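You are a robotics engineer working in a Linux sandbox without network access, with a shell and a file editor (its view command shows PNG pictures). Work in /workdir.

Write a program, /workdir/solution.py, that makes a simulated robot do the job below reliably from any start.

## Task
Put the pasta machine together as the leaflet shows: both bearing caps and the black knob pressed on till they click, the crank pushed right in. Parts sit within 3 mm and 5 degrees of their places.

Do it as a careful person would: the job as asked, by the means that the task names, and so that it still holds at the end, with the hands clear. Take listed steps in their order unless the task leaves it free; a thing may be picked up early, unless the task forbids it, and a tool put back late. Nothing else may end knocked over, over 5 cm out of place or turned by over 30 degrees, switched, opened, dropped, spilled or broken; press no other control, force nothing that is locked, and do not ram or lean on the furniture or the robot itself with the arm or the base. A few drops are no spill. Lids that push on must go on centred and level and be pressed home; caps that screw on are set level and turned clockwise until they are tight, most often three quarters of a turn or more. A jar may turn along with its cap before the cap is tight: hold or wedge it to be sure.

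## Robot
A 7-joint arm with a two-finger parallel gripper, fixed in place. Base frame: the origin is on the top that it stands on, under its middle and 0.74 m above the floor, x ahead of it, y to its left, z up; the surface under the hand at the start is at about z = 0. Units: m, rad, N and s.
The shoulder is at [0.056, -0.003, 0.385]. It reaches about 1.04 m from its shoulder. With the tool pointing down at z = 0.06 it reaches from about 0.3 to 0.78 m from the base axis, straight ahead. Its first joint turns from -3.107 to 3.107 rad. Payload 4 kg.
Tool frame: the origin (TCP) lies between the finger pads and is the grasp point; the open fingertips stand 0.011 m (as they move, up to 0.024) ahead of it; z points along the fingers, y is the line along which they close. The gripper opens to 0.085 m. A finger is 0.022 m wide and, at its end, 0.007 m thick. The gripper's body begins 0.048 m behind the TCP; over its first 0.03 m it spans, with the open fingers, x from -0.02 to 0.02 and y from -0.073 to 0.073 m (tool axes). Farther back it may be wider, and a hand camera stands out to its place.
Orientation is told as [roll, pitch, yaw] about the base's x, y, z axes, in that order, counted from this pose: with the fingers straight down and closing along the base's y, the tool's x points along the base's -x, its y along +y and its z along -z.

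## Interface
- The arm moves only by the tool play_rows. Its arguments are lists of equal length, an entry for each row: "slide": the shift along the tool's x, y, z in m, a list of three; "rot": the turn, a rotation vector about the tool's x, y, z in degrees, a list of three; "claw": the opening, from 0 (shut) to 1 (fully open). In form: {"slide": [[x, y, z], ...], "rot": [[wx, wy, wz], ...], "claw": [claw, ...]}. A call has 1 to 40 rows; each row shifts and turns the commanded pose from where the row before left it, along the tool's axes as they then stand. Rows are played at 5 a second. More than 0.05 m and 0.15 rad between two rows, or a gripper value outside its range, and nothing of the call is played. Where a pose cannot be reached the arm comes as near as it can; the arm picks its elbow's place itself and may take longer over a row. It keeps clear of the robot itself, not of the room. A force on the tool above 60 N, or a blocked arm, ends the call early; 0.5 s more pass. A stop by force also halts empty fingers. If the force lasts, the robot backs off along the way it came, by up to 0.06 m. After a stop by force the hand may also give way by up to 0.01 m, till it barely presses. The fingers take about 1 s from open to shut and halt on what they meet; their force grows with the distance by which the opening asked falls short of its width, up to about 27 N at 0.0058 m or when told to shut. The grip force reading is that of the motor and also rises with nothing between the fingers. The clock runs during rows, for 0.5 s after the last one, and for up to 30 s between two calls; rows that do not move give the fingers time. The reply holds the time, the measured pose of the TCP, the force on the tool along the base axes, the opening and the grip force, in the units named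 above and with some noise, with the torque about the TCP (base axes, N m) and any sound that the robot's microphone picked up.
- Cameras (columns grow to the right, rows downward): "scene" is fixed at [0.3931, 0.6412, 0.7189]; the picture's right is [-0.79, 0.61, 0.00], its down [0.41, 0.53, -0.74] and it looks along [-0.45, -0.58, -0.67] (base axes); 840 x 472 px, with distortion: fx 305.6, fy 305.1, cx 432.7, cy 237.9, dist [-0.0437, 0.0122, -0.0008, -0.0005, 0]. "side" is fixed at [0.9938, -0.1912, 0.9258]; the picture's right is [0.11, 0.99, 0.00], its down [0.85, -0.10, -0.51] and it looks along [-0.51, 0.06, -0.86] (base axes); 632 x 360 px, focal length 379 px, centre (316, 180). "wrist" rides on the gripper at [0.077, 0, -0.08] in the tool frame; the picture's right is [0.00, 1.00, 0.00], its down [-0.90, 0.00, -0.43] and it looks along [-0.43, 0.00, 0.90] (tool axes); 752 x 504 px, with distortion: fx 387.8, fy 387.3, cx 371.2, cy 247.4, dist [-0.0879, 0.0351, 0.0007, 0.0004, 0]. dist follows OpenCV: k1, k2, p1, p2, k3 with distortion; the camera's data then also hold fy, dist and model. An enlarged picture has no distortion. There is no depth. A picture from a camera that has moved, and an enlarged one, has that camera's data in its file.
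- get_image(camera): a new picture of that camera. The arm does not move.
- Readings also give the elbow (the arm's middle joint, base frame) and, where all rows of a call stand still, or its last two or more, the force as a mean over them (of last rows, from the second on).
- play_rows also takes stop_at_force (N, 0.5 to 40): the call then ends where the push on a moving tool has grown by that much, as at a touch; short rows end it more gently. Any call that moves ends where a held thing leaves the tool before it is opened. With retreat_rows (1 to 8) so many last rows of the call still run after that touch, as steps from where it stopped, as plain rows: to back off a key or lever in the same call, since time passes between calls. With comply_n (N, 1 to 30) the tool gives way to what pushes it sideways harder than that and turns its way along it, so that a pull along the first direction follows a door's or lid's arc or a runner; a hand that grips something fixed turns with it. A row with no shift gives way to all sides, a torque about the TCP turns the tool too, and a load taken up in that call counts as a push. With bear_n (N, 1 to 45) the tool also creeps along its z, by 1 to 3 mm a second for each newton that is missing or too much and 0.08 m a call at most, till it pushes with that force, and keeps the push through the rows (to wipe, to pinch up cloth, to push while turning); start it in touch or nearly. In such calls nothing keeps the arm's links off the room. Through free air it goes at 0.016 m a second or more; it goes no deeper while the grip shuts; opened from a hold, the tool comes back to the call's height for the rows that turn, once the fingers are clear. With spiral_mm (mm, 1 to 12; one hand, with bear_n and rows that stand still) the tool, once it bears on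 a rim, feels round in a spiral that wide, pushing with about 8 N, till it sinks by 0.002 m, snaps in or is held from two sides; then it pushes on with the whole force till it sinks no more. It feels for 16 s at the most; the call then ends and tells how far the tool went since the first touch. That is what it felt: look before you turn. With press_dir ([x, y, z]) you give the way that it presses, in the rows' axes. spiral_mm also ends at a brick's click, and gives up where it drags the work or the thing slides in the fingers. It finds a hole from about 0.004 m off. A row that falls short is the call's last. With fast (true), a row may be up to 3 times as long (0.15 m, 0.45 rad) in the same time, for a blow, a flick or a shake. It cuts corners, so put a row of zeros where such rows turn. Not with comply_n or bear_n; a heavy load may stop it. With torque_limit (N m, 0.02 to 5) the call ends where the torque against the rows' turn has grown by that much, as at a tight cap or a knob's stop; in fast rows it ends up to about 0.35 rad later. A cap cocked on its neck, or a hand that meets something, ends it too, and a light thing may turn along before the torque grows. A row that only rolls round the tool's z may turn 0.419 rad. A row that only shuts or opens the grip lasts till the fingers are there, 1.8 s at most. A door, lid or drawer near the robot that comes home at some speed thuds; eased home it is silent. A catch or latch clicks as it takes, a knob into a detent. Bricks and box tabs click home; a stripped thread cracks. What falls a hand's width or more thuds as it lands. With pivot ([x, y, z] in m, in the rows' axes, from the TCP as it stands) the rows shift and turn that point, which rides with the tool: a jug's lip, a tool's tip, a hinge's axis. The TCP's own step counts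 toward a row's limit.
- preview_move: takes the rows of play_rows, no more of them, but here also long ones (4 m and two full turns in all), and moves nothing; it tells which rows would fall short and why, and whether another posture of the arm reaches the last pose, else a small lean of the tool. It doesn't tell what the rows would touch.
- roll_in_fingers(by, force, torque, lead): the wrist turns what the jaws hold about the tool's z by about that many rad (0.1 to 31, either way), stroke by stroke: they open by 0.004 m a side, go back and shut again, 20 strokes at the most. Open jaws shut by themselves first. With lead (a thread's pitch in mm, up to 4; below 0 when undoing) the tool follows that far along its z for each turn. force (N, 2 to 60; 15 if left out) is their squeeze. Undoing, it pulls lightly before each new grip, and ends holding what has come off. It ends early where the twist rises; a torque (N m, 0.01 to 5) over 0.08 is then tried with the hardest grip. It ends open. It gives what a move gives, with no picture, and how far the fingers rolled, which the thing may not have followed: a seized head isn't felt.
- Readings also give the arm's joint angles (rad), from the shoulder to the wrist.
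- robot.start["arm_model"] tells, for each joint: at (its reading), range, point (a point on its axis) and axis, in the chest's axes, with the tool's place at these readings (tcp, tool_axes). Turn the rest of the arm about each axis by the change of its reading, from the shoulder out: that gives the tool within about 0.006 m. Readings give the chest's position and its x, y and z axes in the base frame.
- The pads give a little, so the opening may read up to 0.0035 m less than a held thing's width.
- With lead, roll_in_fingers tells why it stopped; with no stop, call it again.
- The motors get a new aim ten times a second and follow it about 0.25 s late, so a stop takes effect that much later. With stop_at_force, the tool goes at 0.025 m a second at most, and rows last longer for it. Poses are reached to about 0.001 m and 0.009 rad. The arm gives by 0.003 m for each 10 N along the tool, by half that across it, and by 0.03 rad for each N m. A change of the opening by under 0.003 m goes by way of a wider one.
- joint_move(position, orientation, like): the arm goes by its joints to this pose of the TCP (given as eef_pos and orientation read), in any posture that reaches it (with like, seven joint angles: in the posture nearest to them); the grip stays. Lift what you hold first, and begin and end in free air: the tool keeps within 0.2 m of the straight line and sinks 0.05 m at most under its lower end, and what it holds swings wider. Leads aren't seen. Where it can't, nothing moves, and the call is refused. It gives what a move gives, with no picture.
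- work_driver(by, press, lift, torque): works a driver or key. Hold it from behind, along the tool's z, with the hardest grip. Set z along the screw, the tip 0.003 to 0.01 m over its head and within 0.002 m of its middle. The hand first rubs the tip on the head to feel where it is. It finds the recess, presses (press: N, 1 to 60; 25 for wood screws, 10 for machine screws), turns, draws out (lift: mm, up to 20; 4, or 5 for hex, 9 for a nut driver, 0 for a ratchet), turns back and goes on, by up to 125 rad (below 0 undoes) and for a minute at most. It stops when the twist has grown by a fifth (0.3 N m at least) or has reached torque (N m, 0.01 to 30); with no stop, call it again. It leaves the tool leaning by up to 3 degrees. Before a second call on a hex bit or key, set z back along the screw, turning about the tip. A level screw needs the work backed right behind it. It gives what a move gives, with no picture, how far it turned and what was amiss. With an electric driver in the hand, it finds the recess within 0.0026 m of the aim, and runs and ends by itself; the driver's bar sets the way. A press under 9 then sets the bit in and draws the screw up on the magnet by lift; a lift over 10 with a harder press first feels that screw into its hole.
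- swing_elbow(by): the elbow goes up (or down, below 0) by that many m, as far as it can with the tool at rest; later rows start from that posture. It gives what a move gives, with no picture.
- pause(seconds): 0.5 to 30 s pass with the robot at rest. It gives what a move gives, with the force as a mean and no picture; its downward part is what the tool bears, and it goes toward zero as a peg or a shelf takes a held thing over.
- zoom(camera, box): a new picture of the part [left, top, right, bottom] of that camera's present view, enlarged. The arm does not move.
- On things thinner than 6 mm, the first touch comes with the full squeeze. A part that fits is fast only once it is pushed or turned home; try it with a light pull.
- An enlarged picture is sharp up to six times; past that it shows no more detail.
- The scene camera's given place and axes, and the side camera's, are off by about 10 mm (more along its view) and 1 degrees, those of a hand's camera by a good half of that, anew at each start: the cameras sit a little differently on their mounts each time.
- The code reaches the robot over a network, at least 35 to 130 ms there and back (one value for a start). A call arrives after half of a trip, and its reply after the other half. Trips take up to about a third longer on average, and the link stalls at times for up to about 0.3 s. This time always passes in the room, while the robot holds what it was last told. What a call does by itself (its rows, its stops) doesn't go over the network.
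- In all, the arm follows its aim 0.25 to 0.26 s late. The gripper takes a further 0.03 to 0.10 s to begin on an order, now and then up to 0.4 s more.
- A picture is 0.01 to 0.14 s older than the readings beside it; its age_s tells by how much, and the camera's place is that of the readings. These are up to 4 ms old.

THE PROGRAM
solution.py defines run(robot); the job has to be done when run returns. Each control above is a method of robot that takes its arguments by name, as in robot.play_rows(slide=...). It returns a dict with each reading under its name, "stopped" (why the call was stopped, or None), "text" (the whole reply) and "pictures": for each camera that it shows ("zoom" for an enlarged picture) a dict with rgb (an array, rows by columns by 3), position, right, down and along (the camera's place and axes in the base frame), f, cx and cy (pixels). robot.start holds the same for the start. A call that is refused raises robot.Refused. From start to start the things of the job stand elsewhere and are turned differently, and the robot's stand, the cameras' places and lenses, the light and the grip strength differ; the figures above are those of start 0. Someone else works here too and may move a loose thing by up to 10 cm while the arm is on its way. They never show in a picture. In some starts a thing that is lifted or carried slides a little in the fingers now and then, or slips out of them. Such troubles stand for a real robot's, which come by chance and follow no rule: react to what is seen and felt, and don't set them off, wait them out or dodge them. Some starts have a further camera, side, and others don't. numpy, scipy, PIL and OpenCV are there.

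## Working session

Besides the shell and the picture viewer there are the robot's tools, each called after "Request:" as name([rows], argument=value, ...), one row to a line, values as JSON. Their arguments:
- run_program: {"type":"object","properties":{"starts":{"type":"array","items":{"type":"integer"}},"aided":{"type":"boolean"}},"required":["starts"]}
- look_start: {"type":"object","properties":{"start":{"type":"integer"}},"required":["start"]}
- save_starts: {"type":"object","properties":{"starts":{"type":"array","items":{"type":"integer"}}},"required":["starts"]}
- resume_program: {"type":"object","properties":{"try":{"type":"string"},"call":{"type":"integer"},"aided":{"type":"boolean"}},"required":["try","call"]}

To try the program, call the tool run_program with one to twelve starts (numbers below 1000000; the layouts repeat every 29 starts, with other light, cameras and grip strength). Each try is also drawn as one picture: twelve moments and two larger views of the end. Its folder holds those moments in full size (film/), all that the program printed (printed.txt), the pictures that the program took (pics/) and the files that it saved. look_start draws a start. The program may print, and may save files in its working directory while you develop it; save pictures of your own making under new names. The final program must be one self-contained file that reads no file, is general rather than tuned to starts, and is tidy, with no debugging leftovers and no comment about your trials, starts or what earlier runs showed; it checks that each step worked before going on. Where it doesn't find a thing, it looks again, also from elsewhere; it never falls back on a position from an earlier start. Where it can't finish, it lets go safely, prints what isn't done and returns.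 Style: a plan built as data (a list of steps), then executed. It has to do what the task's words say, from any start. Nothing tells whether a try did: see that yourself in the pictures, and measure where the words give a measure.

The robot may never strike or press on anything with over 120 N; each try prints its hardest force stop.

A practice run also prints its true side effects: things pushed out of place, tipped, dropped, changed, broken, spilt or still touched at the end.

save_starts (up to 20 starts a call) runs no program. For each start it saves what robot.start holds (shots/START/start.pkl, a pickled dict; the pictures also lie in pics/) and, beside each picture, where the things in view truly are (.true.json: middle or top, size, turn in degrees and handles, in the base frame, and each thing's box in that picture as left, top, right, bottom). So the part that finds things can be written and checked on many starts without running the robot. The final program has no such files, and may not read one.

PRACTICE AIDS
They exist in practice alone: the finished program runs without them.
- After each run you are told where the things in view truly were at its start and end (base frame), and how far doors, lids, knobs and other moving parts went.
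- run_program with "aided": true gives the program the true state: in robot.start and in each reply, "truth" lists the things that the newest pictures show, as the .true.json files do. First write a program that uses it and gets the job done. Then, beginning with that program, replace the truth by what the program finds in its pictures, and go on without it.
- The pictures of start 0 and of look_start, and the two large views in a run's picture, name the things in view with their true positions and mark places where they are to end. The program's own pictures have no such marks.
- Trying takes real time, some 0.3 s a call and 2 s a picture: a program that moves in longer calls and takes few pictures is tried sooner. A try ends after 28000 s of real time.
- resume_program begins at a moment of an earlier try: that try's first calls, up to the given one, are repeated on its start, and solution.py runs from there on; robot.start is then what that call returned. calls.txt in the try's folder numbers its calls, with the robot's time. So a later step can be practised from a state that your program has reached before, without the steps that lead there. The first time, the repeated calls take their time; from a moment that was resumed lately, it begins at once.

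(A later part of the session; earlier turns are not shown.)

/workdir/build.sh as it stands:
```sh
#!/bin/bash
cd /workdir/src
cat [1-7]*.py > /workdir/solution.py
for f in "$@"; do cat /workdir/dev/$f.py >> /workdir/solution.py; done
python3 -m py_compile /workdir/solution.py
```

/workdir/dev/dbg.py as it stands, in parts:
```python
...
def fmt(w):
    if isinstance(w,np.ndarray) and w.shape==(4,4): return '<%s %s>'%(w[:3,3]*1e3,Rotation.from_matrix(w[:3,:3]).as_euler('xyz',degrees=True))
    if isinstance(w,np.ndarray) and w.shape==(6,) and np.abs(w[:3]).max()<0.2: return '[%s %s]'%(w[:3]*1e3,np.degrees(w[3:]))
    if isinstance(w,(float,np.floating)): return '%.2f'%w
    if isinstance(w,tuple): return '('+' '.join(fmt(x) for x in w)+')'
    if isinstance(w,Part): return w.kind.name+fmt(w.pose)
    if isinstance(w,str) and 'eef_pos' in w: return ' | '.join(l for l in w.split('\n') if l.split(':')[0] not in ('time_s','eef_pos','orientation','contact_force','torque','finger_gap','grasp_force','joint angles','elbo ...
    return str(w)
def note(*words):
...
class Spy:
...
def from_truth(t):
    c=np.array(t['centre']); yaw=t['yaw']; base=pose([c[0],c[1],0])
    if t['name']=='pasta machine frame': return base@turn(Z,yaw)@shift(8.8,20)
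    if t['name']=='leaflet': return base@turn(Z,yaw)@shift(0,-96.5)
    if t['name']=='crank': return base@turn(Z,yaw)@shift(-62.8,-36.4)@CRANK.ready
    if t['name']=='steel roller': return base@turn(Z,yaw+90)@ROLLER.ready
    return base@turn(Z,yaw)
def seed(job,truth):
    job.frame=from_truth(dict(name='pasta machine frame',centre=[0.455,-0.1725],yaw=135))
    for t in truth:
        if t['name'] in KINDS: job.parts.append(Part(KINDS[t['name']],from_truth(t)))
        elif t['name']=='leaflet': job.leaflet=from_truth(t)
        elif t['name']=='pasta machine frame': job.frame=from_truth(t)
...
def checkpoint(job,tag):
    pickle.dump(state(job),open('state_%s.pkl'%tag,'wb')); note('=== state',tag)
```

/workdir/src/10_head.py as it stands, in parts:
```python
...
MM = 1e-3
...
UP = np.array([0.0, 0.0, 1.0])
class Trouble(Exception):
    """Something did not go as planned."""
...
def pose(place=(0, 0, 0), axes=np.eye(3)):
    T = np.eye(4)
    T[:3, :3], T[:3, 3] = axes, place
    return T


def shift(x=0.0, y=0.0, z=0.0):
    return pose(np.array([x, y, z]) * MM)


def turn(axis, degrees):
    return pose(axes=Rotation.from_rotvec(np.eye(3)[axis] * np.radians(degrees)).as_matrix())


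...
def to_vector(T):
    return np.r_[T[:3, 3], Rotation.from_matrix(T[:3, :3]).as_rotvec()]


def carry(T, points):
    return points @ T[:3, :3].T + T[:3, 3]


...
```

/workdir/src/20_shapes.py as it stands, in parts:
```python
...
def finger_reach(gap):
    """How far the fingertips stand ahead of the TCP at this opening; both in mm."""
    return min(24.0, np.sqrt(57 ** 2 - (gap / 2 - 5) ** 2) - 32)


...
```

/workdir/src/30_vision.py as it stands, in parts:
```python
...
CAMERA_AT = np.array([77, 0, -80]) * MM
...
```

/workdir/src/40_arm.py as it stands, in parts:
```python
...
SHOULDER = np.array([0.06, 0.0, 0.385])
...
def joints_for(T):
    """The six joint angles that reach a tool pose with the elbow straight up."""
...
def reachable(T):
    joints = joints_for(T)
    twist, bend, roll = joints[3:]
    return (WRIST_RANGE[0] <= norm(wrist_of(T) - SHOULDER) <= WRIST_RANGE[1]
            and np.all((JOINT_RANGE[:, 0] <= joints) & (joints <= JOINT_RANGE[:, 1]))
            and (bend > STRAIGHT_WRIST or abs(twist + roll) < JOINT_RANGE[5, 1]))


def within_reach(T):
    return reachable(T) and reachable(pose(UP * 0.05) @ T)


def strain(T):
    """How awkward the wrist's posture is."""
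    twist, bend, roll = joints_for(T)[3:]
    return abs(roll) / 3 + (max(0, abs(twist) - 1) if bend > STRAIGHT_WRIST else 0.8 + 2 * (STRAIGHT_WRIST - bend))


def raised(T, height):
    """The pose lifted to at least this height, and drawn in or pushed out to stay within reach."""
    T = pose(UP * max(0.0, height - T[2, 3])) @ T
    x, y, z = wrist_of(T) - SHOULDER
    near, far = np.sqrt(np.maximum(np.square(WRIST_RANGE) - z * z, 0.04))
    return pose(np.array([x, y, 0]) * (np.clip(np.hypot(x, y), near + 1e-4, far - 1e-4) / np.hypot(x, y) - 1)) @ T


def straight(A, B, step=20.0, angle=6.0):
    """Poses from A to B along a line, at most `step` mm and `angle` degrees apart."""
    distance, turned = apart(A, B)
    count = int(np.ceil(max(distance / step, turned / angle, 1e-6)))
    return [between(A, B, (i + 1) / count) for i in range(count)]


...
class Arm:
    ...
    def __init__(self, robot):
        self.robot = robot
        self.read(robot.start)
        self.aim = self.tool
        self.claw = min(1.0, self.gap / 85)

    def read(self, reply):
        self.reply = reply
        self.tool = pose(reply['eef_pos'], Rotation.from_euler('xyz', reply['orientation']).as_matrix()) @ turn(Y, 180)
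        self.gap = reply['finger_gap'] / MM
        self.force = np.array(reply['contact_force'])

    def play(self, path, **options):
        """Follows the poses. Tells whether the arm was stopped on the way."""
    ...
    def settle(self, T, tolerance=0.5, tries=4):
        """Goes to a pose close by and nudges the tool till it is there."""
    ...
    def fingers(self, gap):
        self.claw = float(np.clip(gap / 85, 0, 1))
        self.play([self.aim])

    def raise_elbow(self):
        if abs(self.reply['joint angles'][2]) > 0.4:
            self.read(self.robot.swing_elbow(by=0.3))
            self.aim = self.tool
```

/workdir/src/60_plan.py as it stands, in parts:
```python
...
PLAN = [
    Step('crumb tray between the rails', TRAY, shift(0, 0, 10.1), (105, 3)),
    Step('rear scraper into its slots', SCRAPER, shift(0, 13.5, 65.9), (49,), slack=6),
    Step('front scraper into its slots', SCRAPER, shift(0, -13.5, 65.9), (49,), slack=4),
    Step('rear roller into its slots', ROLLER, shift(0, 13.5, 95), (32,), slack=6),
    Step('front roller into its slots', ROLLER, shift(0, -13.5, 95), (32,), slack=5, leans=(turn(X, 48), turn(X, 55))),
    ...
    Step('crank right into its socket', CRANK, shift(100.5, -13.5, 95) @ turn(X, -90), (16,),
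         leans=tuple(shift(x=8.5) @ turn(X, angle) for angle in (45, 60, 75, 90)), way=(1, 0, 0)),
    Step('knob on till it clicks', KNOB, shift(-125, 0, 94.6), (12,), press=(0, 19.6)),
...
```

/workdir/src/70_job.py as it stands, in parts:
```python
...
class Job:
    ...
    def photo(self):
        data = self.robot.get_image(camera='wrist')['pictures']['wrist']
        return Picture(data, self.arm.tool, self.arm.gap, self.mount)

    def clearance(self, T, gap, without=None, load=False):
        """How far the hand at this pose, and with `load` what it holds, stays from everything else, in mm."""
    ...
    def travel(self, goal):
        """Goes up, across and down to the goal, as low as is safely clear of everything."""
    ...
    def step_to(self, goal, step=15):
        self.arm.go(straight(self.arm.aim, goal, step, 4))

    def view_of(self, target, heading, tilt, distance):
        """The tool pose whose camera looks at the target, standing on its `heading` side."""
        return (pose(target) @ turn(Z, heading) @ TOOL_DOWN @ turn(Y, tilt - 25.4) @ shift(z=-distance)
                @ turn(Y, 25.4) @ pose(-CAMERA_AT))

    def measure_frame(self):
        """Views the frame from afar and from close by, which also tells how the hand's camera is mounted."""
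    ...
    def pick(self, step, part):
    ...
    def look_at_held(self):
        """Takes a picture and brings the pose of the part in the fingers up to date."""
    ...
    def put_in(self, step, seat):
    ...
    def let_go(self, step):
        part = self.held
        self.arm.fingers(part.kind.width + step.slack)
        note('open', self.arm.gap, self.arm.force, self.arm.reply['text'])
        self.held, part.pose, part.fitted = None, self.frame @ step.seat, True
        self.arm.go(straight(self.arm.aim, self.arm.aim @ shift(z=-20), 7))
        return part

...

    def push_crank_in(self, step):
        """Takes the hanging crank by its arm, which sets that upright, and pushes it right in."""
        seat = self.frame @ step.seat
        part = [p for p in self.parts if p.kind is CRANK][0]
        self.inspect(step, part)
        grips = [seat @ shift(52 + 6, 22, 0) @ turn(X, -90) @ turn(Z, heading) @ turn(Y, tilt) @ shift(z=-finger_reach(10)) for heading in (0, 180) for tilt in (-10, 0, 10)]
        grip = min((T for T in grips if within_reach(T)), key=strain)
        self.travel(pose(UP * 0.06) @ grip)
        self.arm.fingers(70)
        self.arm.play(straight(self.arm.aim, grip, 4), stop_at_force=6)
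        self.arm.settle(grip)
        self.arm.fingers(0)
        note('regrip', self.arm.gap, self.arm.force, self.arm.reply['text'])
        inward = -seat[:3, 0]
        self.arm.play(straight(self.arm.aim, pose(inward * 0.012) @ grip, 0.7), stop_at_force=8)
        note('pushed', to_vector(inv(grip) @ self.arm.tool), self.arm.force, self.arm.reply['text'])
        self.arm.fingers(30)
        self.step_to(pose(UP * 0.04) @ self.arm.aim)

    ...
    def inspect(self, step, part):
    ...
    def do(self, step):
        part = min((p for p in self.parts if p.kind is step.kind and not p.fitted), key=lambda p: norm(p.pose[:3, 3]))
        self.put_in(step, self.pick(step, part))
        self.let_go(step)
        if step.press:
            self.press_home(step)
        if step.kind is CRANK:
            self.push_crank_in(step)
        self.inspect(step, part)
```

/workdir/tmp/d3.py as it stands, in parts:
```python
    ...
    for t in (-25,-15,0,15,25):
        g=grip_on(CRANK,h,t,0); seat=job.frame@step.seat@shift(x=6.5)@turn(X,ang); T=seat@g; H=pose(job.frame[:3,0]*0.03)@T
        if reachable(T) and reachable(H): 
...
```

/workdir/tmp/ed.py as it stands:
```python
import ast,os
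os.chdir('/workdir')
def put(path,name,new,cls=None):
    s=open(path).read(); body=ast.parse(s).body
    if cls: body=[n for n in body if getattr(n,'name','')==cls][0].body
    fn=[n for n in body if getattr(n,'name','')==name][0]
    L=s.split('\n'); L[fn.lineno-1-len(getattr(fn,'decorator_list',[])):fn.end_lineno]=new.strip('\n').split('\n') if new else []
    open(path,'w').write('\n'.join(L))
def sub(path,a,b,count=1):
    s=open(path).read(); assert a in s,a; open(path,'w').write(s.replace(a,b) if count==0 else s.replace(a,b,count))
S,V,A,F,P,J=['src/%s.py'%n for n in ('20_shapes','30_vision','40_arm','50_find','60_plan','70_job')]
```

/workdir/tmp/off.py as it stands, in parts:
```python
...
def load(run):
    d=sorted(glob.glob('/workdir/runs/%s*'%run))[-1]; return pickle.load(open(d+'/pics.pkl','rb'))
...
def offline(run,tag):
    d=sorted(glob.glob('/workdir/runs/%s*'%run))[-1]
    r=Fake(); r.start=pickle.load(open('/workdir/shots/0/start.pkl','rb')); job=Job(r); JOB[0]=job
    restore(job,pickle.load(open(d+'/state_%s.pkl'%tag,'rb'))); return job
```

View /workdir/tmp/leaf.png

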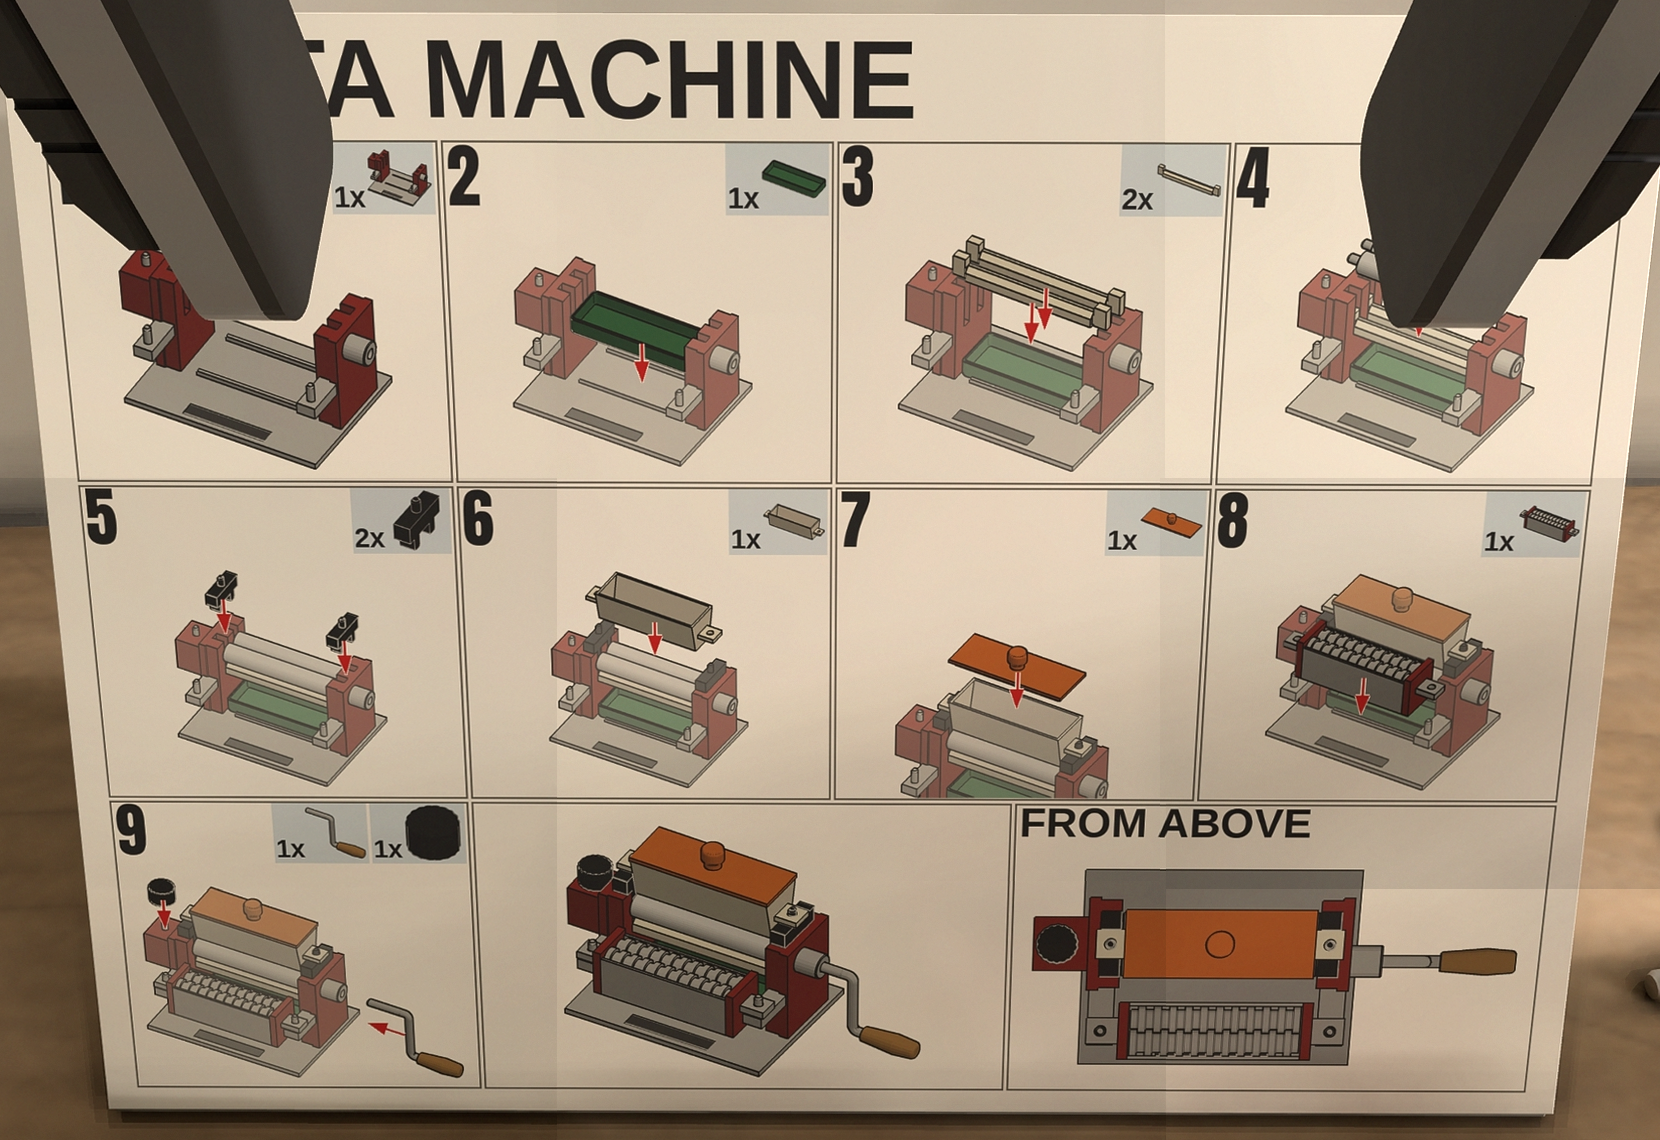

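View /workdir/start0/pics/000_scene.png

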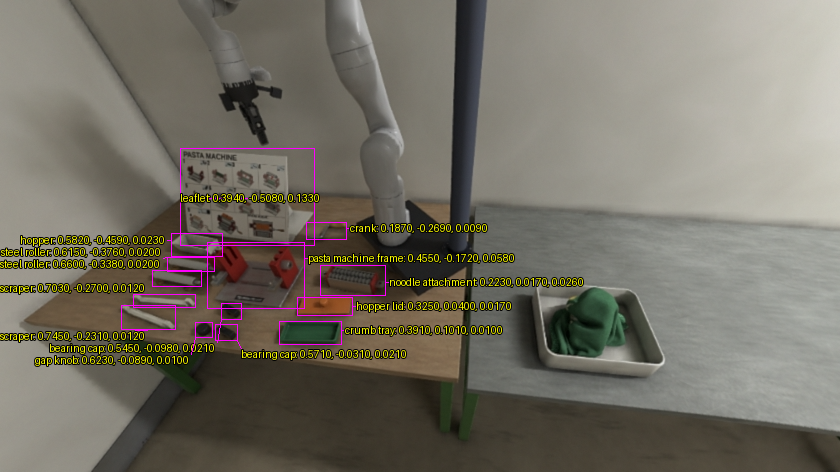

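View /workdir/tmp/m0.png

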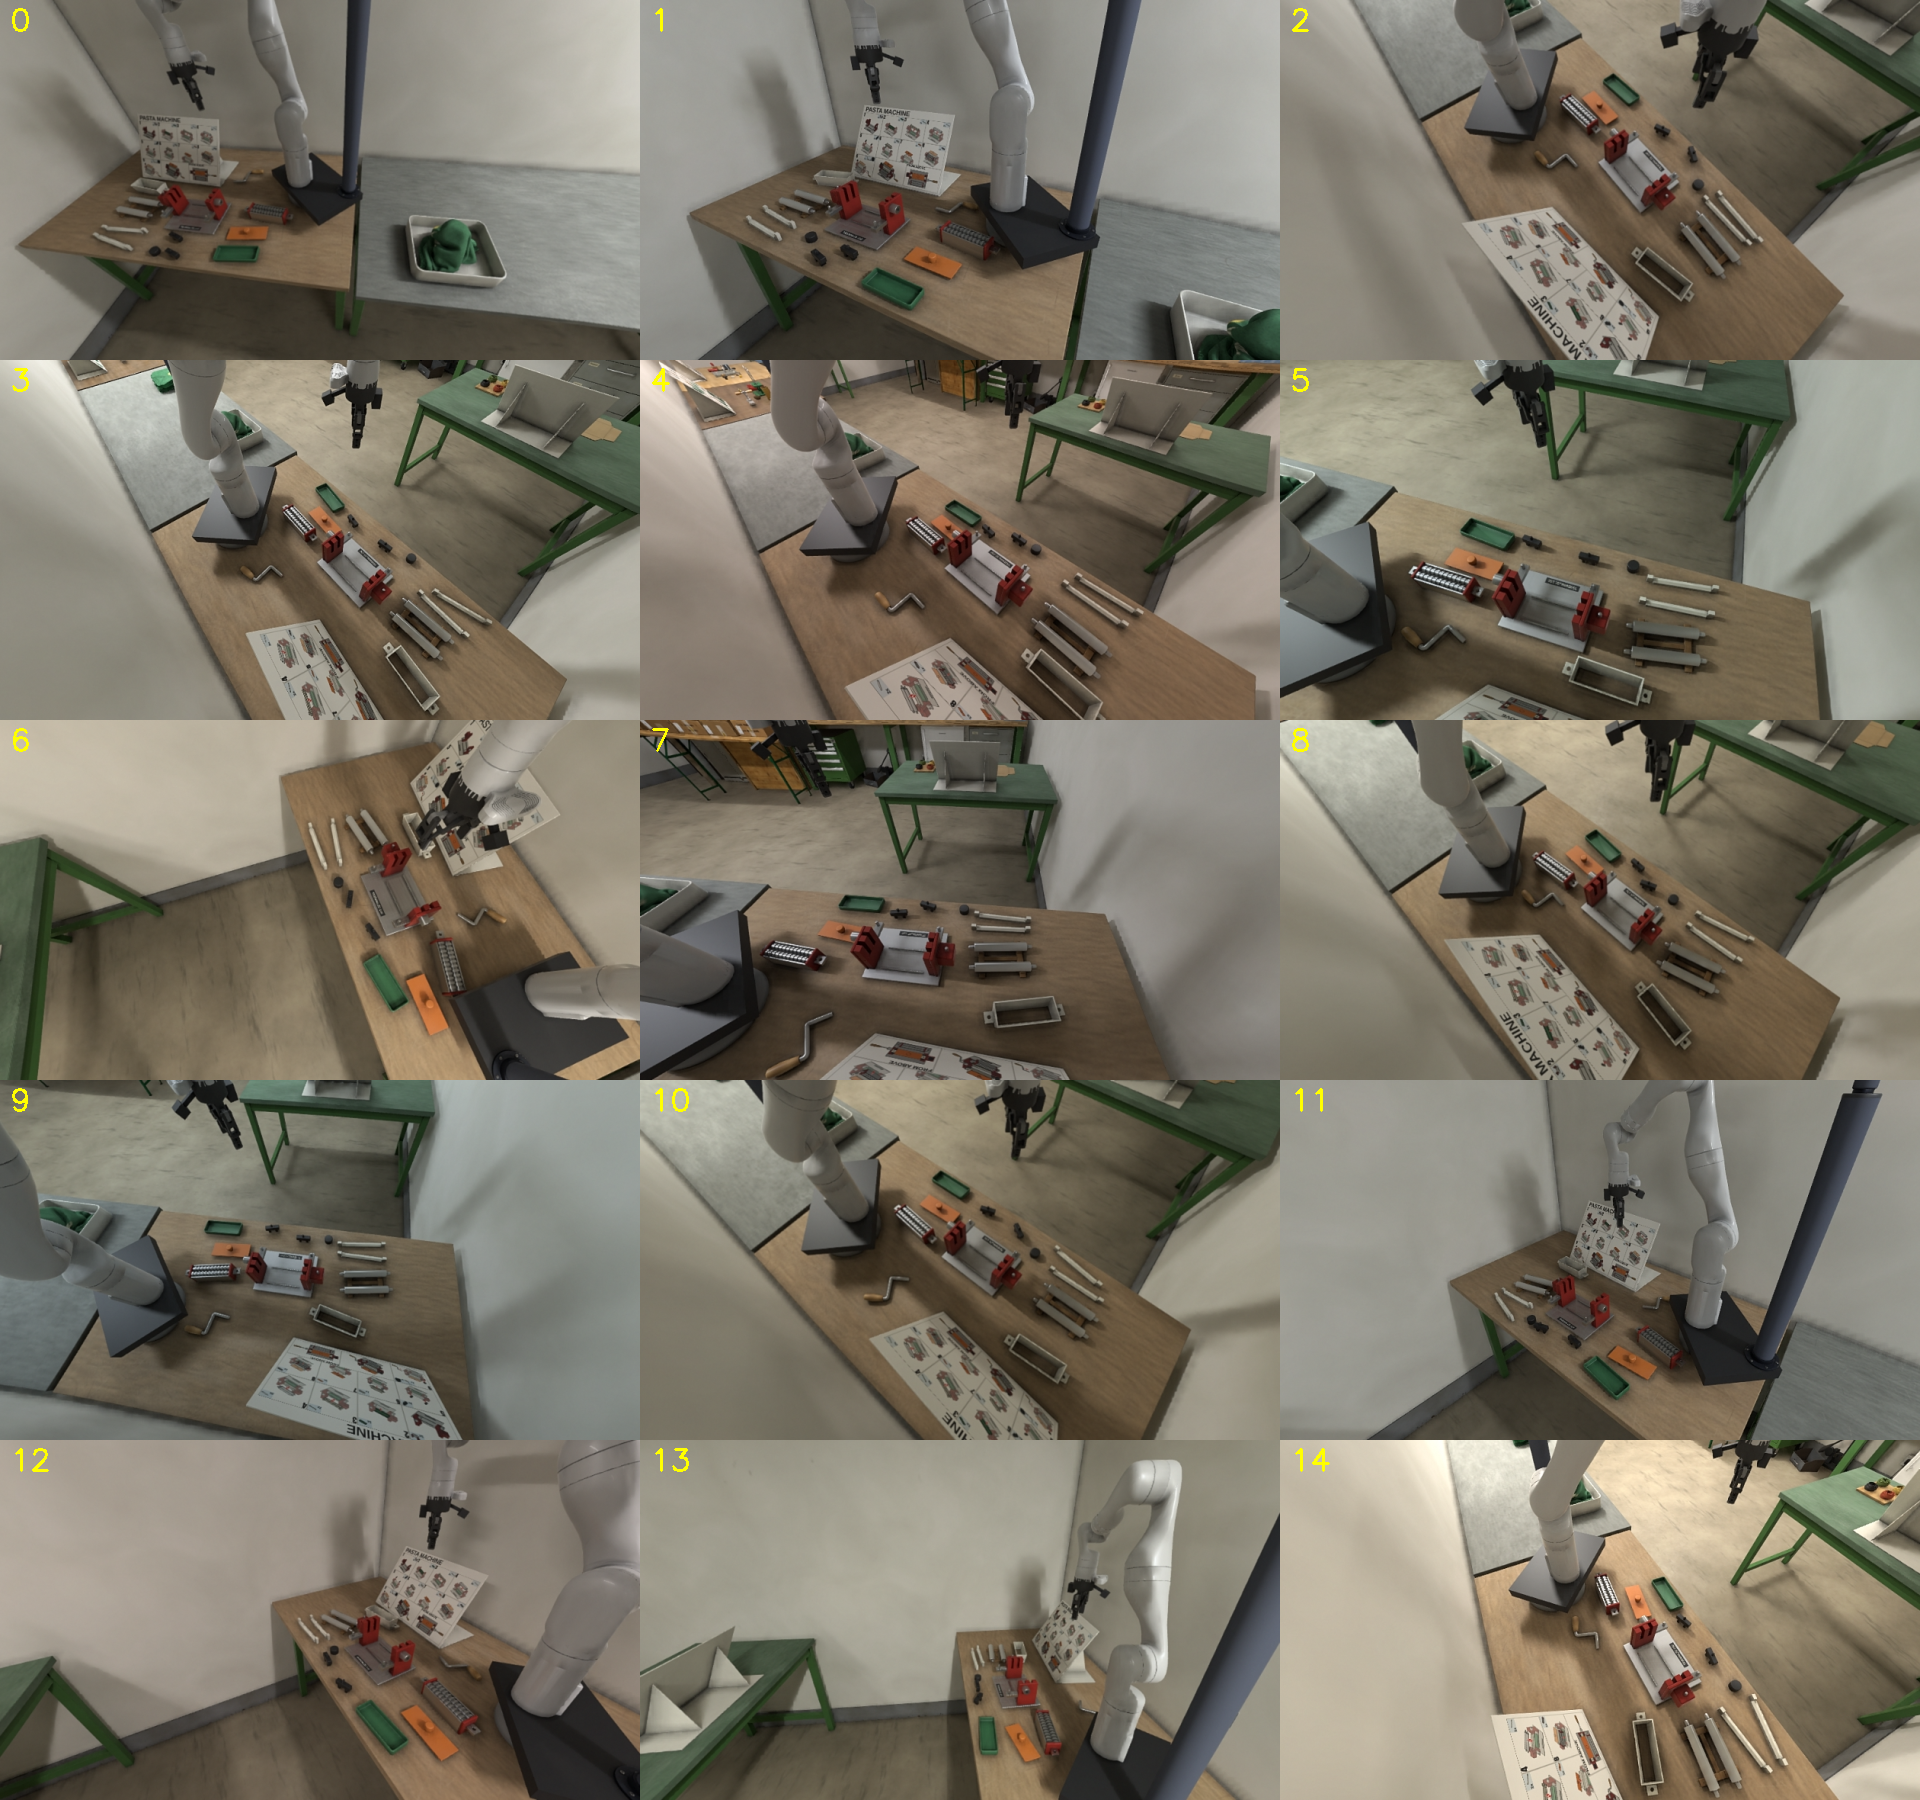

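```bash
cd /workdir && cat runs/017_start0/log.txt | cut -c1-330; cat runs/018_start0/log.txt | cut -c1-400; python3 - <<'E'
import json,glob
print(json.load(open(glob.glob('/workdir/shots/0/pics/*scene.true.json')[0])))
E
```

```text
   0 99s STEP crank right into its socket
   0 99s grip (11.28 0.28) <[35.   0.  18.5] [180.   0.   0.]> [-1.01  0.89  2.2   0.13  0.14  2.74] [-0.24  0.6   2.37 -0.    0.17 -2.6 ]
   1 100s travel 0.24 55
   5 117s look crank<[ 258.5  -283.81    5.1 ] [ -2.4  -4.8 138.2]> 0.81 #1
   9 122s look crank<[ 258.76 -283.35    5.12] [ -2.41  -4.81 138.13]> 0.86 #2
  14 128s closed 10.10 26.90 [-1.1 -0.3  0.3] [[-0.04  0.38  0.29] [-0.11  0.06 -0.04]] [-0.9   0.9   0.14  2.21 -0.75  0.19 -2.13]
  16 129s held crank<[ 259.5  -283.41   36.21] [ -2.61  -4.72 138.19]> #3 0.89 [[-0.07  0.33  0.08] [-0.08 -0.03 -0.06]] 0.88 [[-0.18  0.22  0.33] [ 0.01 -0.11 -0.08]] 10.10 [-0.2  0.  -0.4]
  16 129s travel 0.28 73
  20 151s held crank<[345.52 -71.58  94.65] [ -2.78   0.9  134.44]> #4 0.40 [[ 0.41 -0.23  0.34] [-0.74 -0.18  0.18]] 0.92 [[-0.2   0.11  0.21] [-3.03 -0.93  0.35]] 10.10 [-0.6  0.5 -1.3]
  20 151s local [[ 0.88 -0.45  0.  ] [-0.   -0.   -0.08]] 0.82
  22 152s held crank<[353.08 -78.81  94.7 ] [ -0.01   0.19 134.89]> #5 0.92 [[ 0.09 -0.29 -0.04] [ 0.01  0.03 -0.  ]] 0.92 [[ 0.08 -0.28 -0.08] [-0.01  0.07  0.03]] 10.10 [ 0.1 -0.2 -0.6]
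  27 156s settled [[17.68  0.24  0.02] [-0.07  0.28  0.34]] [-0.27  0.61 -0.13  2.38  0.49  0.23  2.05]
  28 158s entered [[11.71 -0.44  0.15] [0.11 0.17 0.06]] [-0.6 -0.5 -0.8] 
  29 158s held crank<[359.45 -85.36  95.11] [ -0.05   0.22 135.03]> #6 0.88 [[-0.02  0.03  0.  ] [-0.16 -0.02  0.08]] 0.89 [[ 0.23  0.07 -0.58] [-0.59 -0.28 -0.1 ]] 10.10 [-0.6 -0.5 -0.8]
  31 161s down [[-2.81 -0.33  0.25] [-0.05  0.2  -0.03]] [-1.3 -0.2 -0.1] 
  32 161s held crank<[369.67 -95.69  95.22] [ -0.19   0.2  135.02]> #7 0.87 [[-0.03  0.   -0.02] [-0.13  0.02  0.01]] 0.88 [[ 0.26  0.06 -0.71] [-0.64 -0.28 -0.22]] 10.10 [-1.3 -0.2 -0.1]
  32 161s at [[-2.84 -0.33  0.26] [-0.18  0.18 -0.04]]
  33 162s open 18.00 [ 0.8  0.6 -0.3] 
  34 164s travel 0.15 2
  37 166s travel 0.00 23
  39 172s single crank<[370.56 -96.32  91.96] [-83.27  -0.33 136.32]> 0.83 #8 [[ 4.58  3.   -0.51] [ 6.74 -1.28 -0.29]]
  39 172s single crank<[364.65 -95.1   93.75] [-84.39   3.92 136.34]> 0.87 #9 [[9.63 1.2  2.8 ] [ 5.57 -1.08  3.95]]
  39 172s seated crank<[366.8  -92.66  96.05] [-83.13   4.29 136.46]> 0.88 [[ 9.83 -1.09 -0.44] [ 6.82 -1.13  4.34]]
  39 172s travel 0.00 20
  47 188s regrip 9.80 [ 1.   1.5 -0.1] 
  48 190s pushed [[ 1.5  0.1 -0.7] [-0.06 -0.11 -0.32]] [-0.3  1.   0.5] stopped in row 10: TOUCH
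  50 193s travel 0.00 3
  54 197s travel 0.00 20
  56 202s single crank<[ 374.04 -100.46   93.56] [-89.85   0.6  135.15]> 0.91 #10 [[-0.8   1.4  -0.04] [ 0.15 -0.09  0.58]]
  56 202s single crank<[366.48 -95.07  94.64] [-90.73   3.85 135.05]> 0.90 #11 [[8.35 0.32 1.49] [-0.73 -0.01  3.82]]
  56 202s seated crank<[366.28 -95.41  94.41] [-91.     3.73 134.95]> 0.90 [[8.26 0.54 1.87] [-1.    0.08  3.71]]
  56 202s === state 11
  56 202s [{'name': 'crank', 'centre': [0.325, -0.051, 0.055], 'size': [0.126, 0.022, 0.085], 'yaw': 135.0, 'tilt': 4, 'foot_top_z': [0.009, 0.102]}, {'name': 'pasta machine frame', 'centre': [0.455, -0.172, 0.058], 'size': [0.268, 0.16, 0.115], 'yaw': 135.0, 'tilt': 0, 'foot_top_z': [0.0, 0.115]}]
  56 202s STEP knob on till it clicks
  56 202s grip (0.13 8.21) <[-0.    0.   28.93] [180.   0.  30.]> [-0.16  1.08  1.38 -0.    0.68  0.14] [-0.53  0.86  1.52 -0.    0.76  0.26]
  57 203s travel 0.15 15
  59 208s look gap knob<[623.11 -89.63   0.  ] [  0.    -0.   -47.07]> 0.94 #12
  63 212s look gap knob<[623.06 -89.7    0.02] [  0.    -0.   -46.75]> 0.84 #13
  66 216s closed 32.10 26.90 [-0.3 -0.5  0.1] [[ 0.11 -0.45  0.84] [-0.29 -0.    0.13]] [-0.03  1.09  0.24  1.38 -0.32  0.71  0.09]
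  68 218s held gap knob<[623.45 -89.11  30.18] [  1.46  -2.75 -46.77]> #14 0.87 [[ 0.2  -0.12  0.11] [ 0.03  0.01 -0.  ]] 0.97 [[-0.28 -0.13  0.45] [-0.11  3.11 -0.  ]] 32.10 [ 0.4 -0.3  0.1]
  68 218s travel 0.18 9
  71 223s held gap knob<[ 524.55 -267.89  121.31] [  0.25  -0.29 -74.76]> #15 0.98 [[ 0.09 -0.09  0.08] [ 0.01  0.07 -0.  ]] 1.00 [[-0.1  -0.09  0.34] [ 0.14  0.78 -0.14]] 32.10 [ 0.4 -0.2  0.5]
  71 223s local [[-0.15  0.1  -0.01] [-0.   -0.    0.09]] 0.87
  73 225s held gap knob<[ 523.16 -268.39  111.17] [ -0.01  -0.03 -75.15]> #16 0.99 [[-0.16 -0.13 -0.04] [ 0.01  0.04 -0.  ]] 0.96 [[ 0.11 -0.14 -0.49] [0.13 0.52 0.  ]] 32.10 [-0.4  0.2 -0.2]
  74 226s settled [[ 0.45  0.08 14.1 ] [ 0.03 -0.01 -0.21]] [-0.39  0.87  0.25  1.45 -0.26  0.91 -0.07]
  75 227s entered [[-0.26  0.36  8.6 ] [ 0.03 -0.01 -0.21]] [-0.2  0.4  0.1] 
  76 227s held gap knob<[ 523.47 -269.17  103.43] [ -0.02  -0.01 -75.15]> #17 1.00 [[-0.02 -0.01 -0.16] [-0.   -0.02  0.  ]] 1.00 [[ 0.81  0.04 -1.22] [ 0.03  0.27 -0.07]] 32.10 [-0.2  0.4  0.1]
  78 230s down [[0.39 0.02 0.07] [ 0.08 -0.03 -0.32]] [0.1 0.6 0.1] heard: snap | stopped in row 6: TOUCH
  79 230s held gap knob<[ 523.98 -269.37   95.6 ] [  1.44  -2.6  -75.28]> #18 0.85 [[ 0.08  0.08 -0.05] [-0. -0.  0.]] 0.98 [[ 0.48  0.11 -0.88] [ 0.04  2.97 -0.  ]] 32.10 [0.1 0.6 0.1]
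  79 230s at [[-0.75  0.13  0.93] [ 0.06  2.94 -0.31]]
  80 231s open 40.00 [-0.2 -0.5 -0.4] 
  84 242s press [[ 5.53 -0.   -1.38] [0.17 0.69 0.  ]] [-2.2  2.   5.3] stopped in row 35: TOUCH
  85 243s travel 0.18 2
  88 246s travel 0.00 20
  90 252s single gap knob<[ 523.89 -269.09   95.37] [ -0.08   1.62 134.87]> 0.90 #19 [[-0.49 -0.    0.71] [-0.07  1.59 -0.19]]
  90 252s single gap knob<[ 523.79 -268.55   94.76] [  0.7    0.43 135.3 ]> 0.91 #20 [[-0.04 -0.32  0.09] [0.7  0.41 0.23]]
  90 252s seated gap knob<[ 523.73 -268.8    94.72] [  0.54   1.52 135.31]> 0.91 [[-0.17 -0.1   0.06] [0.54 1.49 0.24]]
  90 252s === state 12
  90 252s [{'name': 'gap knob', 'centre': [0.523, -0.269, 0.105], 'size': [0.032, 0.032, 0.02], 'yaw': -76.0, 'tilt': 0, 'foot_top_z': [0.095, 0.115]}, {'name': 'pasta machine frame', 'centre': [0.455, -0.172, 0.058], 'size': [0.268, 0.16, 0.115], 'yaw': 135.0, 'tilt': 0, 'foot_top_z': [0.0, 0.115]}]
   1 161s start <[141.34 -14.87 113.36] [-177.02   -1.06    0.53]> [-1.9  0.1  0.8]  [(array([170.1 ,  22.15,  92.07]), [0.126, 0.022, 0.085], 87, [0.077, 0.107]), (array([ -8.13, -20.08,  57.99]), [0.268, 0.16, 0.115], 0, [0.0, 0.115])]
   3 163s push <[138.72 -15.08 113.46] [-176.9    -1.12    0.42]> [-2.8 -1.8  0.9]  [(array([167.27,  22.15,  92.07]), [0.126, 0.022, 0.085], 87, [0.078, 0.107]), (array([ -8.13, -20.08,  57.99]), [0.268, 0.16, 0.115], 0, [0.0, 0.115])]
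   5 165s push <[136.24 -15.15 113.56] [-177.02   -1.12    0.53]> [-2.4  0.6  0.3]  [(array([165.15,  22.86,  92.07]), [0.126, 0.022, 0.085], 87, [0.077, 0.107]), (array([ -8.13, -20.08,  57.99]), [0.268, 0.16, 0.115], 0, [0.0, 0.115])]
   7 166s push <[136.24 -15.15 113.56] [-176.9    -1.23    0.53]> [-5.   3.6  1. ]  [(array([165.15,  22.86,  92.07]), [0.126, 0.022, 0.085], 87, [0.078, 0.107]), (array([ -8.13, -20.08,  57.99]), [0.268, 0.16, 0.115], 0, [0.0, 0.115])]
   9 168s push <[136.17 -15.08 113.56] [-176.9    -1.52    0.65]> [-7.6  8.7  2.1]  [(array([165.15,  22.86,  92.07]), [0.126, 0.022, 0.085], 87, [0.078, 0.107]), (array([ -8.13, -20.08,  57.99]), [0.268, 0.16, 0.115], 0, [0.0, 0.115])]
  11 170s open <[136.17 -15.22 113.66] [-176.9    -1.4     0.53]> [ 0.8 -0.3 -0.5]  [(array([167.95, -13.91,  56.07]), [0.126, 0.022, 0.085], 3, [0.01, 0.102]), (array([ -8.13, -20.08,  57.99]), [0.268, 0.16, 0.115], 0, [0.0, 0.115])]
  14 173s up <[129.43 -16.13 163.55] [-177.02   -0.94    0.53]> [ 0.6  0.5 -0.2]  [(array([167.95, -13.91,  55.07]), [0.126, 0.022, 0.085], 4, [0.009, 0.102]), (array([ -8.83, -19.37,  57.99]), [0.268, 0.16, 0.115], 0, [0.0, 0.115])]
  16 173s later <[129.43 -16.13 163.55] [-177.02   -0.94    0.53]> [ 0.6  0.5 -0.2]  [(array([167.95, -13.91,  55.07]), [0.126, 0.022, 0.085], 4, [0.009, 0.102]), (array([ -8.83, -19.37,  57.99]), [0.268, 0.16, 0.115], 0, [0.0, 0.115])]
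{'time_s': 0.0, 'things': [{'name': 'crumb tray', 'centre': [0.391, 0.101, 0.01], 'size': [0.148, 0.056, 0.02], 'yaw': 142.0, 'tilt': 0, 'foot_top_z': [0.0, 0.02], 'box': [279, 321, 341, 344]}, {'name': 'scraper', 'centre': [0.745, -0.231, 0.012], 'size': [0.182, 0.016, 0.024], 'yaw': 124.0, 'tilt': 0, 'foot_top_z': [0.0, 0.024], 'box': [121, 305, 175, 329]}, {'name': 'steel roller', 'centre': [0.66, -0.338, 0.02], 'size': [0.025, 0.025, 0.182], 'yaw': 40.0, 'tilt': 90, 'foot_top_z': [0.007, 0.034], 'box': [152, 270, 201, 286]}, {'name': 'scraper', 'centre': [0.703, -0.27, 0.012], 'size': [0.182, 0.016, 0.024], 'yaw': 138.0, 'tilt': 0, 'foot_top_z': [0.0, 0.024], 'box': [133, 294, 195, 307]}, {'name': 'steel roller', 'centre': [0.615, -0.376, 0.02], 'size': [0.025, 0.025, 0.182], 'yaw': 40.0, 'tilt': 90, 'foot_top_z': [0.007, 0.034], 'box': [167, 257, 214, 271]}, {'name': 'hopper', 'centre': [0.582, -0.459, 0.023], 'size': [0.19, 0.054, 0.046], 'yaw': 129.0, 'tilt': 0, 'foot_top_z': [0.0, 0.046], 'box': [171, 233, 222, 256]}, {'name': 'hopper lid', 'centre': [0.325, 0.04, 0.017], 'size': [0.146, 0.056, 0.033], 'yaw': 143.0, 'tilt': 0, 'foot_top_z': [0.0, 0.033], 'box': [297, 297, 352, 315]}, {'name': 'noodle attachment', 'centre': [0.223, 0.017, 0.026], 'size': [0.2, 0.048, 0.051], 'yaw': 130.0, 'tilt': 0, 'foot_top_z': [0.0, 0.051], 'box': [320, 265, 385, 295]}, {'name': 'crank', 'centre': [0.187, -0.269, 0.009], 'size': [0.126, 0.022, 0.085], 'yaw': 138.0, 'tilt': 88, 'foot_top_z': [-0.009, 0.027], 'box': [306, 222, 346, 239]}, {'name': 'bearing cap', 'centre': [0.545, -0.098, 0.021], 'size': [0.016, 0.054, 0.042], 'yaw': -151.0, 'tilt': 0, 'foot_top_z': [0.0, 0.042], 'box': [221, 303, 241, 319]}, {'name': 'bearing cap', 'centre': [0.571, -0.031, 0.021], 'size': [0.016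, 0.054, 0.042], 'yaw': -151.0, 'tilt': 0, 'foot_top_z': [0.0, 0.042], 'box': [215, 324, 237, 340]}, {'name': 'gap knob', 'centre': [0.623, -0.089, 0.01], 'size': [0.032, 0.032, 0.02], 'yaw': -47.0, 'tilt': 0, 'foot_top_z': [0.0, 0.02], 'box': [195, 322, 212, 337]}, {'name': 'leaflet', 'centre': [0.394, -0.508, 0.133], 'size': [0.42, 0.193, 0.265], 'yaw': 132.0, 'tilt': 0, 'foot_top_z': [0.0, 0.265], 'box': [180, 148, 314, 245]}, {'name': 'pasta machine frame', 'centre': [0.455, -0.172, 0.058], 'size': [0.268, 0.16, 0.115], 'yaw': 135.0, 'tilt': 0, 'foot_top_z': [0.0, 0.115], 'box': [207, 242, 304, 308]}]}
```

```bash
cd /workdir/tmp && cat > e.py <<'E'
from ed import *
put(J,'push_crank_in','''
    def push_crank_in(self, step, part):
        """Takes the hanging crank at its bend, which sets its arm upright, lifts it level and pushes it right in."""
        seat = self.frame @ step.seat
        self.inspect(step, part)
        hanging = part.pose @ turn(X, -np.degrees(to_vector(inv(seat) @ part.pose)[3]))
        grips = [shift(52, 18, 0) @ turn(X, -90) @ turn(Z, heading) @ turn(Y, tilt) @ shift(z=-finger_reach(10))
                 for heading in (0, 180) for tilt in (-10, 0, 10, 20, -20)]
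        grip = min((T for T in grips if within_reach(hanging @ T) and self.clearance(seat @ T, 40, part) > 3), key=lambda T: strain(hanging @ T))
        self.travel(pose(UP * 0.05) @ hanging @ grip)
        self.arm.fingers(40)
        self.arm.play(straight(self.arm.aim, hanging @ grip, 4), stop_at_force=6)
        self.arm.settle(hanging @ grip)
        self.arm.fingers(0)
        note('regrip', self.arm.gap, self.arm.force, self.arm.reply['text'], inv(self.frame) @ hanging)
        self.held, self.in_hand = part, inv(self.arm.tool) @ hanging
        depth = (inv(seat) @ hanging)[X, 3] / MM
        self.arm.settle(seat @ shift(x=depth) @ inv(self.in_hand), 0.5, 2)
        note('level', inv(self.frame) @ self.arm.tool @ self.in_hand, self.arm.force)
        self.arm.play(straight(self.arm.aim, seat @ shift(x=-6) @ inv(self.in_hand), 0.7), stop_at_force=8)
        note('pushed', inv(self.frame) @ self.arm.tool @ self.in_hand, self.arm.force, self.arm.reply['text'])
        self.look_at_held()
        note('pushed', inv(self.frame) @ self.arm.tool @ self.in_hand)
        self.let_go(step)
''','Job')
sub(J,'self.push_crank_in(step)','self.push_crank_in(step, part)')
sub(J,'''        if step.press:
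''','''        if step.press and not self.arm.clicked:
''')
sub(J,'''        self.put_in(step, self.pick(step, part))
''','''        seat = self.pick(step, part)
        self.arm.clicked = False
        self.put_in(step, seat)
''')
sub(A,'''        self.force = np.array(reply['contact_force'])
''','''        self.force = np.array(reply['contact_force'])
        self.clicked |= 'snap' in reply.get('text', '')
''')
sub(A,'''        self.robot = robot
        self.read''','''        self.robot, self.clicked = robot, False
        self.read''')
sub(P,'shift(x=8.5)','shift(x=6.5)')
E
python3 e.py && cd /workdir && cat > dev/t1.py <<'E'

def refind(job,spy,part):
    job.held=None; job.arm.fingers(85)
    job.step_to(raised(job.arm.aim,0.28)); job.photo()
    c=[t for t in spy.truth if t['name']==part.kind.name]; note('truth',c)
    c=[t for t in c if t['foot_top_z'][0]<0.012]
    if not c: raise Trouble('lost')
    part.pose=min((from_truth(t) for t in c),key=lambda T:norm(T[:2,3]-job.arm.tool[:2,3]))
ORDER=range(12)
def run(robot):
    spy=Spy(robot); job=Job(spy); JOB[0]=job
    truth=list(spy.truth); job.frame=None
    try:
        job.step_to(raised(job.arm.aim,0.42)); job.arm.raise_elbow()
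        for target,heading,tilt,distance in [((0.45,0,0),180,8,620),((0.42,-0.25,0),150,8,560),((0.42,0.25,0),210,8,560)]:
            job.travel(job.view_of(np.array(target),heading+180,-tilt,distance)); job.photo()
            truth+=[t for t in spy.truth if not any(t['name']==u['name'] and norm(np.subtract(t['centre'],u['centre']))<0.015 for u in truth)]
        seed(job,truth)
        job.measure_frame()
        for i,step in [(i,PLAN[i]) for i in ORDER]:
            checkpoint(job,i); note('STEP',step.title,[(t['name'],carry(inv(job.frame),np.array(t['centre']))*1e3,t['yaw'],t['tilt']) for t in spy.truth if i and t['name'] in (PLAN[i-1].kind.name,'pasta machine frame')])
            for k in range(3):
                try: job.do(step); break
                except Trouble as e:
                    note('TROUBLE',e,inv(job.frame)@job.arm.tool,job.arm.reply['text']); print('TROUBLE',step.title,e)
                    if k==2: raise
                    if job.held and 'left the tool' in str(e): refind(job,spy,job.held)
                    elif not job.held and ('fingers' in str(e) or 'sight' in str(e)):
                        part=min((p for p in job.parts if p.kind is step.kind and not p.fitted), key=lambda p: norm(p.pose[:3, 3]),default=None)
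                        if not part: raise
                        refind(job,spy,part)
                    else: raise
        checkpoint(job,'end')
    except Trouble as e: note('TROUBLE',e); print('GAVE UP',e)
    finally: pickle.dump(spy.pics,open('pics.pkl','wb'))
E
cat >> dev/dbg.py <<'E'
_look=Job.look_at
def look_at(job,part):
    job.photo()
    c=[from_truth(t) for t in job.robot.truth if t['name']==part.kind.name]
    if c:
        T=min(c,key=lambda T:norm(T[:2,3]-part.pose[:2,3]))
        if norm(T[:2,3]-part.pose[:2,3])>0.008: note('MOVED',part,T); part.pose=T; raise Trouble('out of sight')
    _look(job,part)
Job.look_at=look_at
E
./build.sh dbg t1 && cd tmp && cat > t.py <<'E'
from off import *
job=offline('015_start0',10)
for target,heading,tilt,distance in [((0.45,0,0),180,8,620),((0.42,-0.25,0),150,8,560),((0.42,0.25,0),210,8,560)]:
    T=job.view_of(np.array(target),heading+180,-tilt,distance); print(fmt(T),reachable(T),joints_for(T),carry(T,CAMERA_AT))
E
python3 t.py
```

```text
<[703.91  -0.   449.1 ] [180.   8.  -0.]> False [ 0.    1.06  0.03 -0.    2.19  0.  ] [ 0.79 -0.    0.52]
<[ 611.29 -360.44  399.01] [180.   8. -30.]> False [-0.58  1.13  0.03 -0.01  2.12 -0.06] [ 0.69 -0.4   0.47]
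<[611.29 360.44 399.01] [180.   8.  30.]> False [0.58 1.13 0.03 0.01 2.12 0.06] [0.69 0.4  0.47]
```

```bash
cd /workdir/tmp && cat > t.py <<'E'
from off import *
job=offline('015_start0',10)
for target,heading,tilt,distance in [((0.45,0,0),0,t,d) for t in (25,35,45) for d in (560,620,680)]+[((0.45,0,0),h,t,d) for h in (90,160) for t in (0,15,25) for d in (560,620)]:
    T=job.view_of(np.array(target),heading,tilt,distance); print(heading,tilt,distance,fmt(T),reachable(T),joints_for(T),carry(T,CAMERA_AT))
E
python3 t.py
```

```text
0 25 560 <[417.93   0.   454.94] [180. -25.   0.]> True [ 0.   -0.19  1.96 -0.    0.93  0.  ] [0.45 0.   0.56]
0 25 620 <[418.35   0.   514.94] [180. -25.   0.]> True [ 0.   -0.21  1.78 -0.    1.13  0.  ] [0.45 0.   0.62]
0 25 680 <[418.77   0.   574.94] [180. -25.   0.]> True [ 0.   -0.19  1.58 -0.    1.32  0.  ] [0.45 0.   0.68]
0 35 560 <[339.42   0.   442.46] [180. -35.   0.]> False [ 0.   -0.52  2.26 -0.    0.78  0.  ] [0.36 0.   0.55]
0 35 620 <[329.41   0.   501.62] [180. -35.   0.]> False [ 0.   -0.56  2.09 -0.    1.    0.  ] [0.35 0.   0.61]
0 35 680 <[319.41   0.   560.78] [180. -35.   0.]> False [ 0.   -0.56  1.9  -0.    1.19  0.  ] [0.34 0.   0.67]
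0 45 560 <[264.27   0.   416.54] [180. -45.   0.]> False [ 3.14 -0.78  2.51 -0.    2.2   3.14] [0.26 0.   0.53]
0 45 620 <[244.14   0.   473.06] [180. -45.   0.]> False [ 3.14 -0.73  2.32 -0.    2.33  3.14] [0.24 0.   0.58]
0 45 680 <[224.01   0.   529.58] [180. -45.   0.]> False [ 3.14 -0.66  2.13 -0.    2.45  3.14] [0.22 0.   0.64]
90 0 560 <[450.   163.2  425.87] [180.   0.  90.]> True [ 0.4   0.27  1.47 -0.    1.4  -1.17] [0.45 0.24 0.51]
90 0 620 <[450.   188.94 480.07] [180.   0.  90.]> True [ 0.45  0.29  1.28 -0.    1.57 -1.12] [0.45 0.27 0.56]
90 15 560 <[450.    47.42 453.6 ] [180. -15.  90.]> True [-0.08  0.19  1.52  0.26  1.45 -1.69] [0.45 0.1  0.55]
90 15 620 <[450.    58.25 512.61] [180. -15.  90.]> True [-0.06  0.18  1.35  0.26  1.62 -1.61] [0.45 0.11 0.61]
90 25 560 <[450.   -32.07 454.94] [180. -25.  90.]> True [-0.4   0.27  1.47  0.4   1.57 -2.  ] [0.45 0.   0.56]
90 25 620 <[450.   -31.65 514.94] [180. -25.  90.]> True [-0.39  0.26  1.3   0.41  1.75 -1.93] [0.45 0.   0.62]
160 0 560 <[296.64  55.82 425.87] [180.   0. 160.]> True [ 0.23 -0.15  1.93  0.    1.36 -2.56] [0.22 0.08 0.51]
160 0 620 <[272.45  64.62 480.07] [180.   0. 160.]> True [ 0.3  -0.22  1.81  0.    1.55 -2.5 ] [0.2  0.09 0.56]
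160 15 560 <[405.44  16.22 453.6 ] [180. -15. 160.]> True [-0.03  0.26  1.43  0.08  1.7  -2.82] [0.36 0.03 0.55]
160 15 620 <[395.26  19.92 512.61] [180. -15. 160.]> True [-0.02  0.23  1.28  0.09  1.87 -2.8 ] [0.34 0.04 0.61]
160 25 560 <[480.13 -10.97 454.94] [180. -25. 160.]> False [-0.1   0.58  0.99  0.11  1.99 -2.87] [0.45 0.   0.56]
160 25 620 <[479.74 -10.82 514.94] [180. -25. 160.]> False [-0.1   0.6   0.77  0.13  2.19 -2.84] [0.45 0.   0.62]
```

```bash
cd /workdir && python3 - <<'E'
s=open('dev/t1.py').read()
s=s.replace("for target,heading,tilt,distance in [((0.45,0,0),180,8,620),((0.42,-0.25,0),150,8,560),((0.42,0.25,0),210,8,560)]:\n            job.travel(job.view_of(np.array(target),heading+180,-tilt,distance)); job.photo()",
"for bearing,r,distance in [(0,0.38,680),(-40,0.40,560),(25,0.40,560)]:\n            job.travel(job.view_of(SHOULDER*[1,1,0]+r*turn(Z,bearing)[:3,0],bearing,25,distance)); job.photo()")
open('dev/t1.py','w').write(s)
E
./build.sh dbg t1
```

```text
(no output)
```

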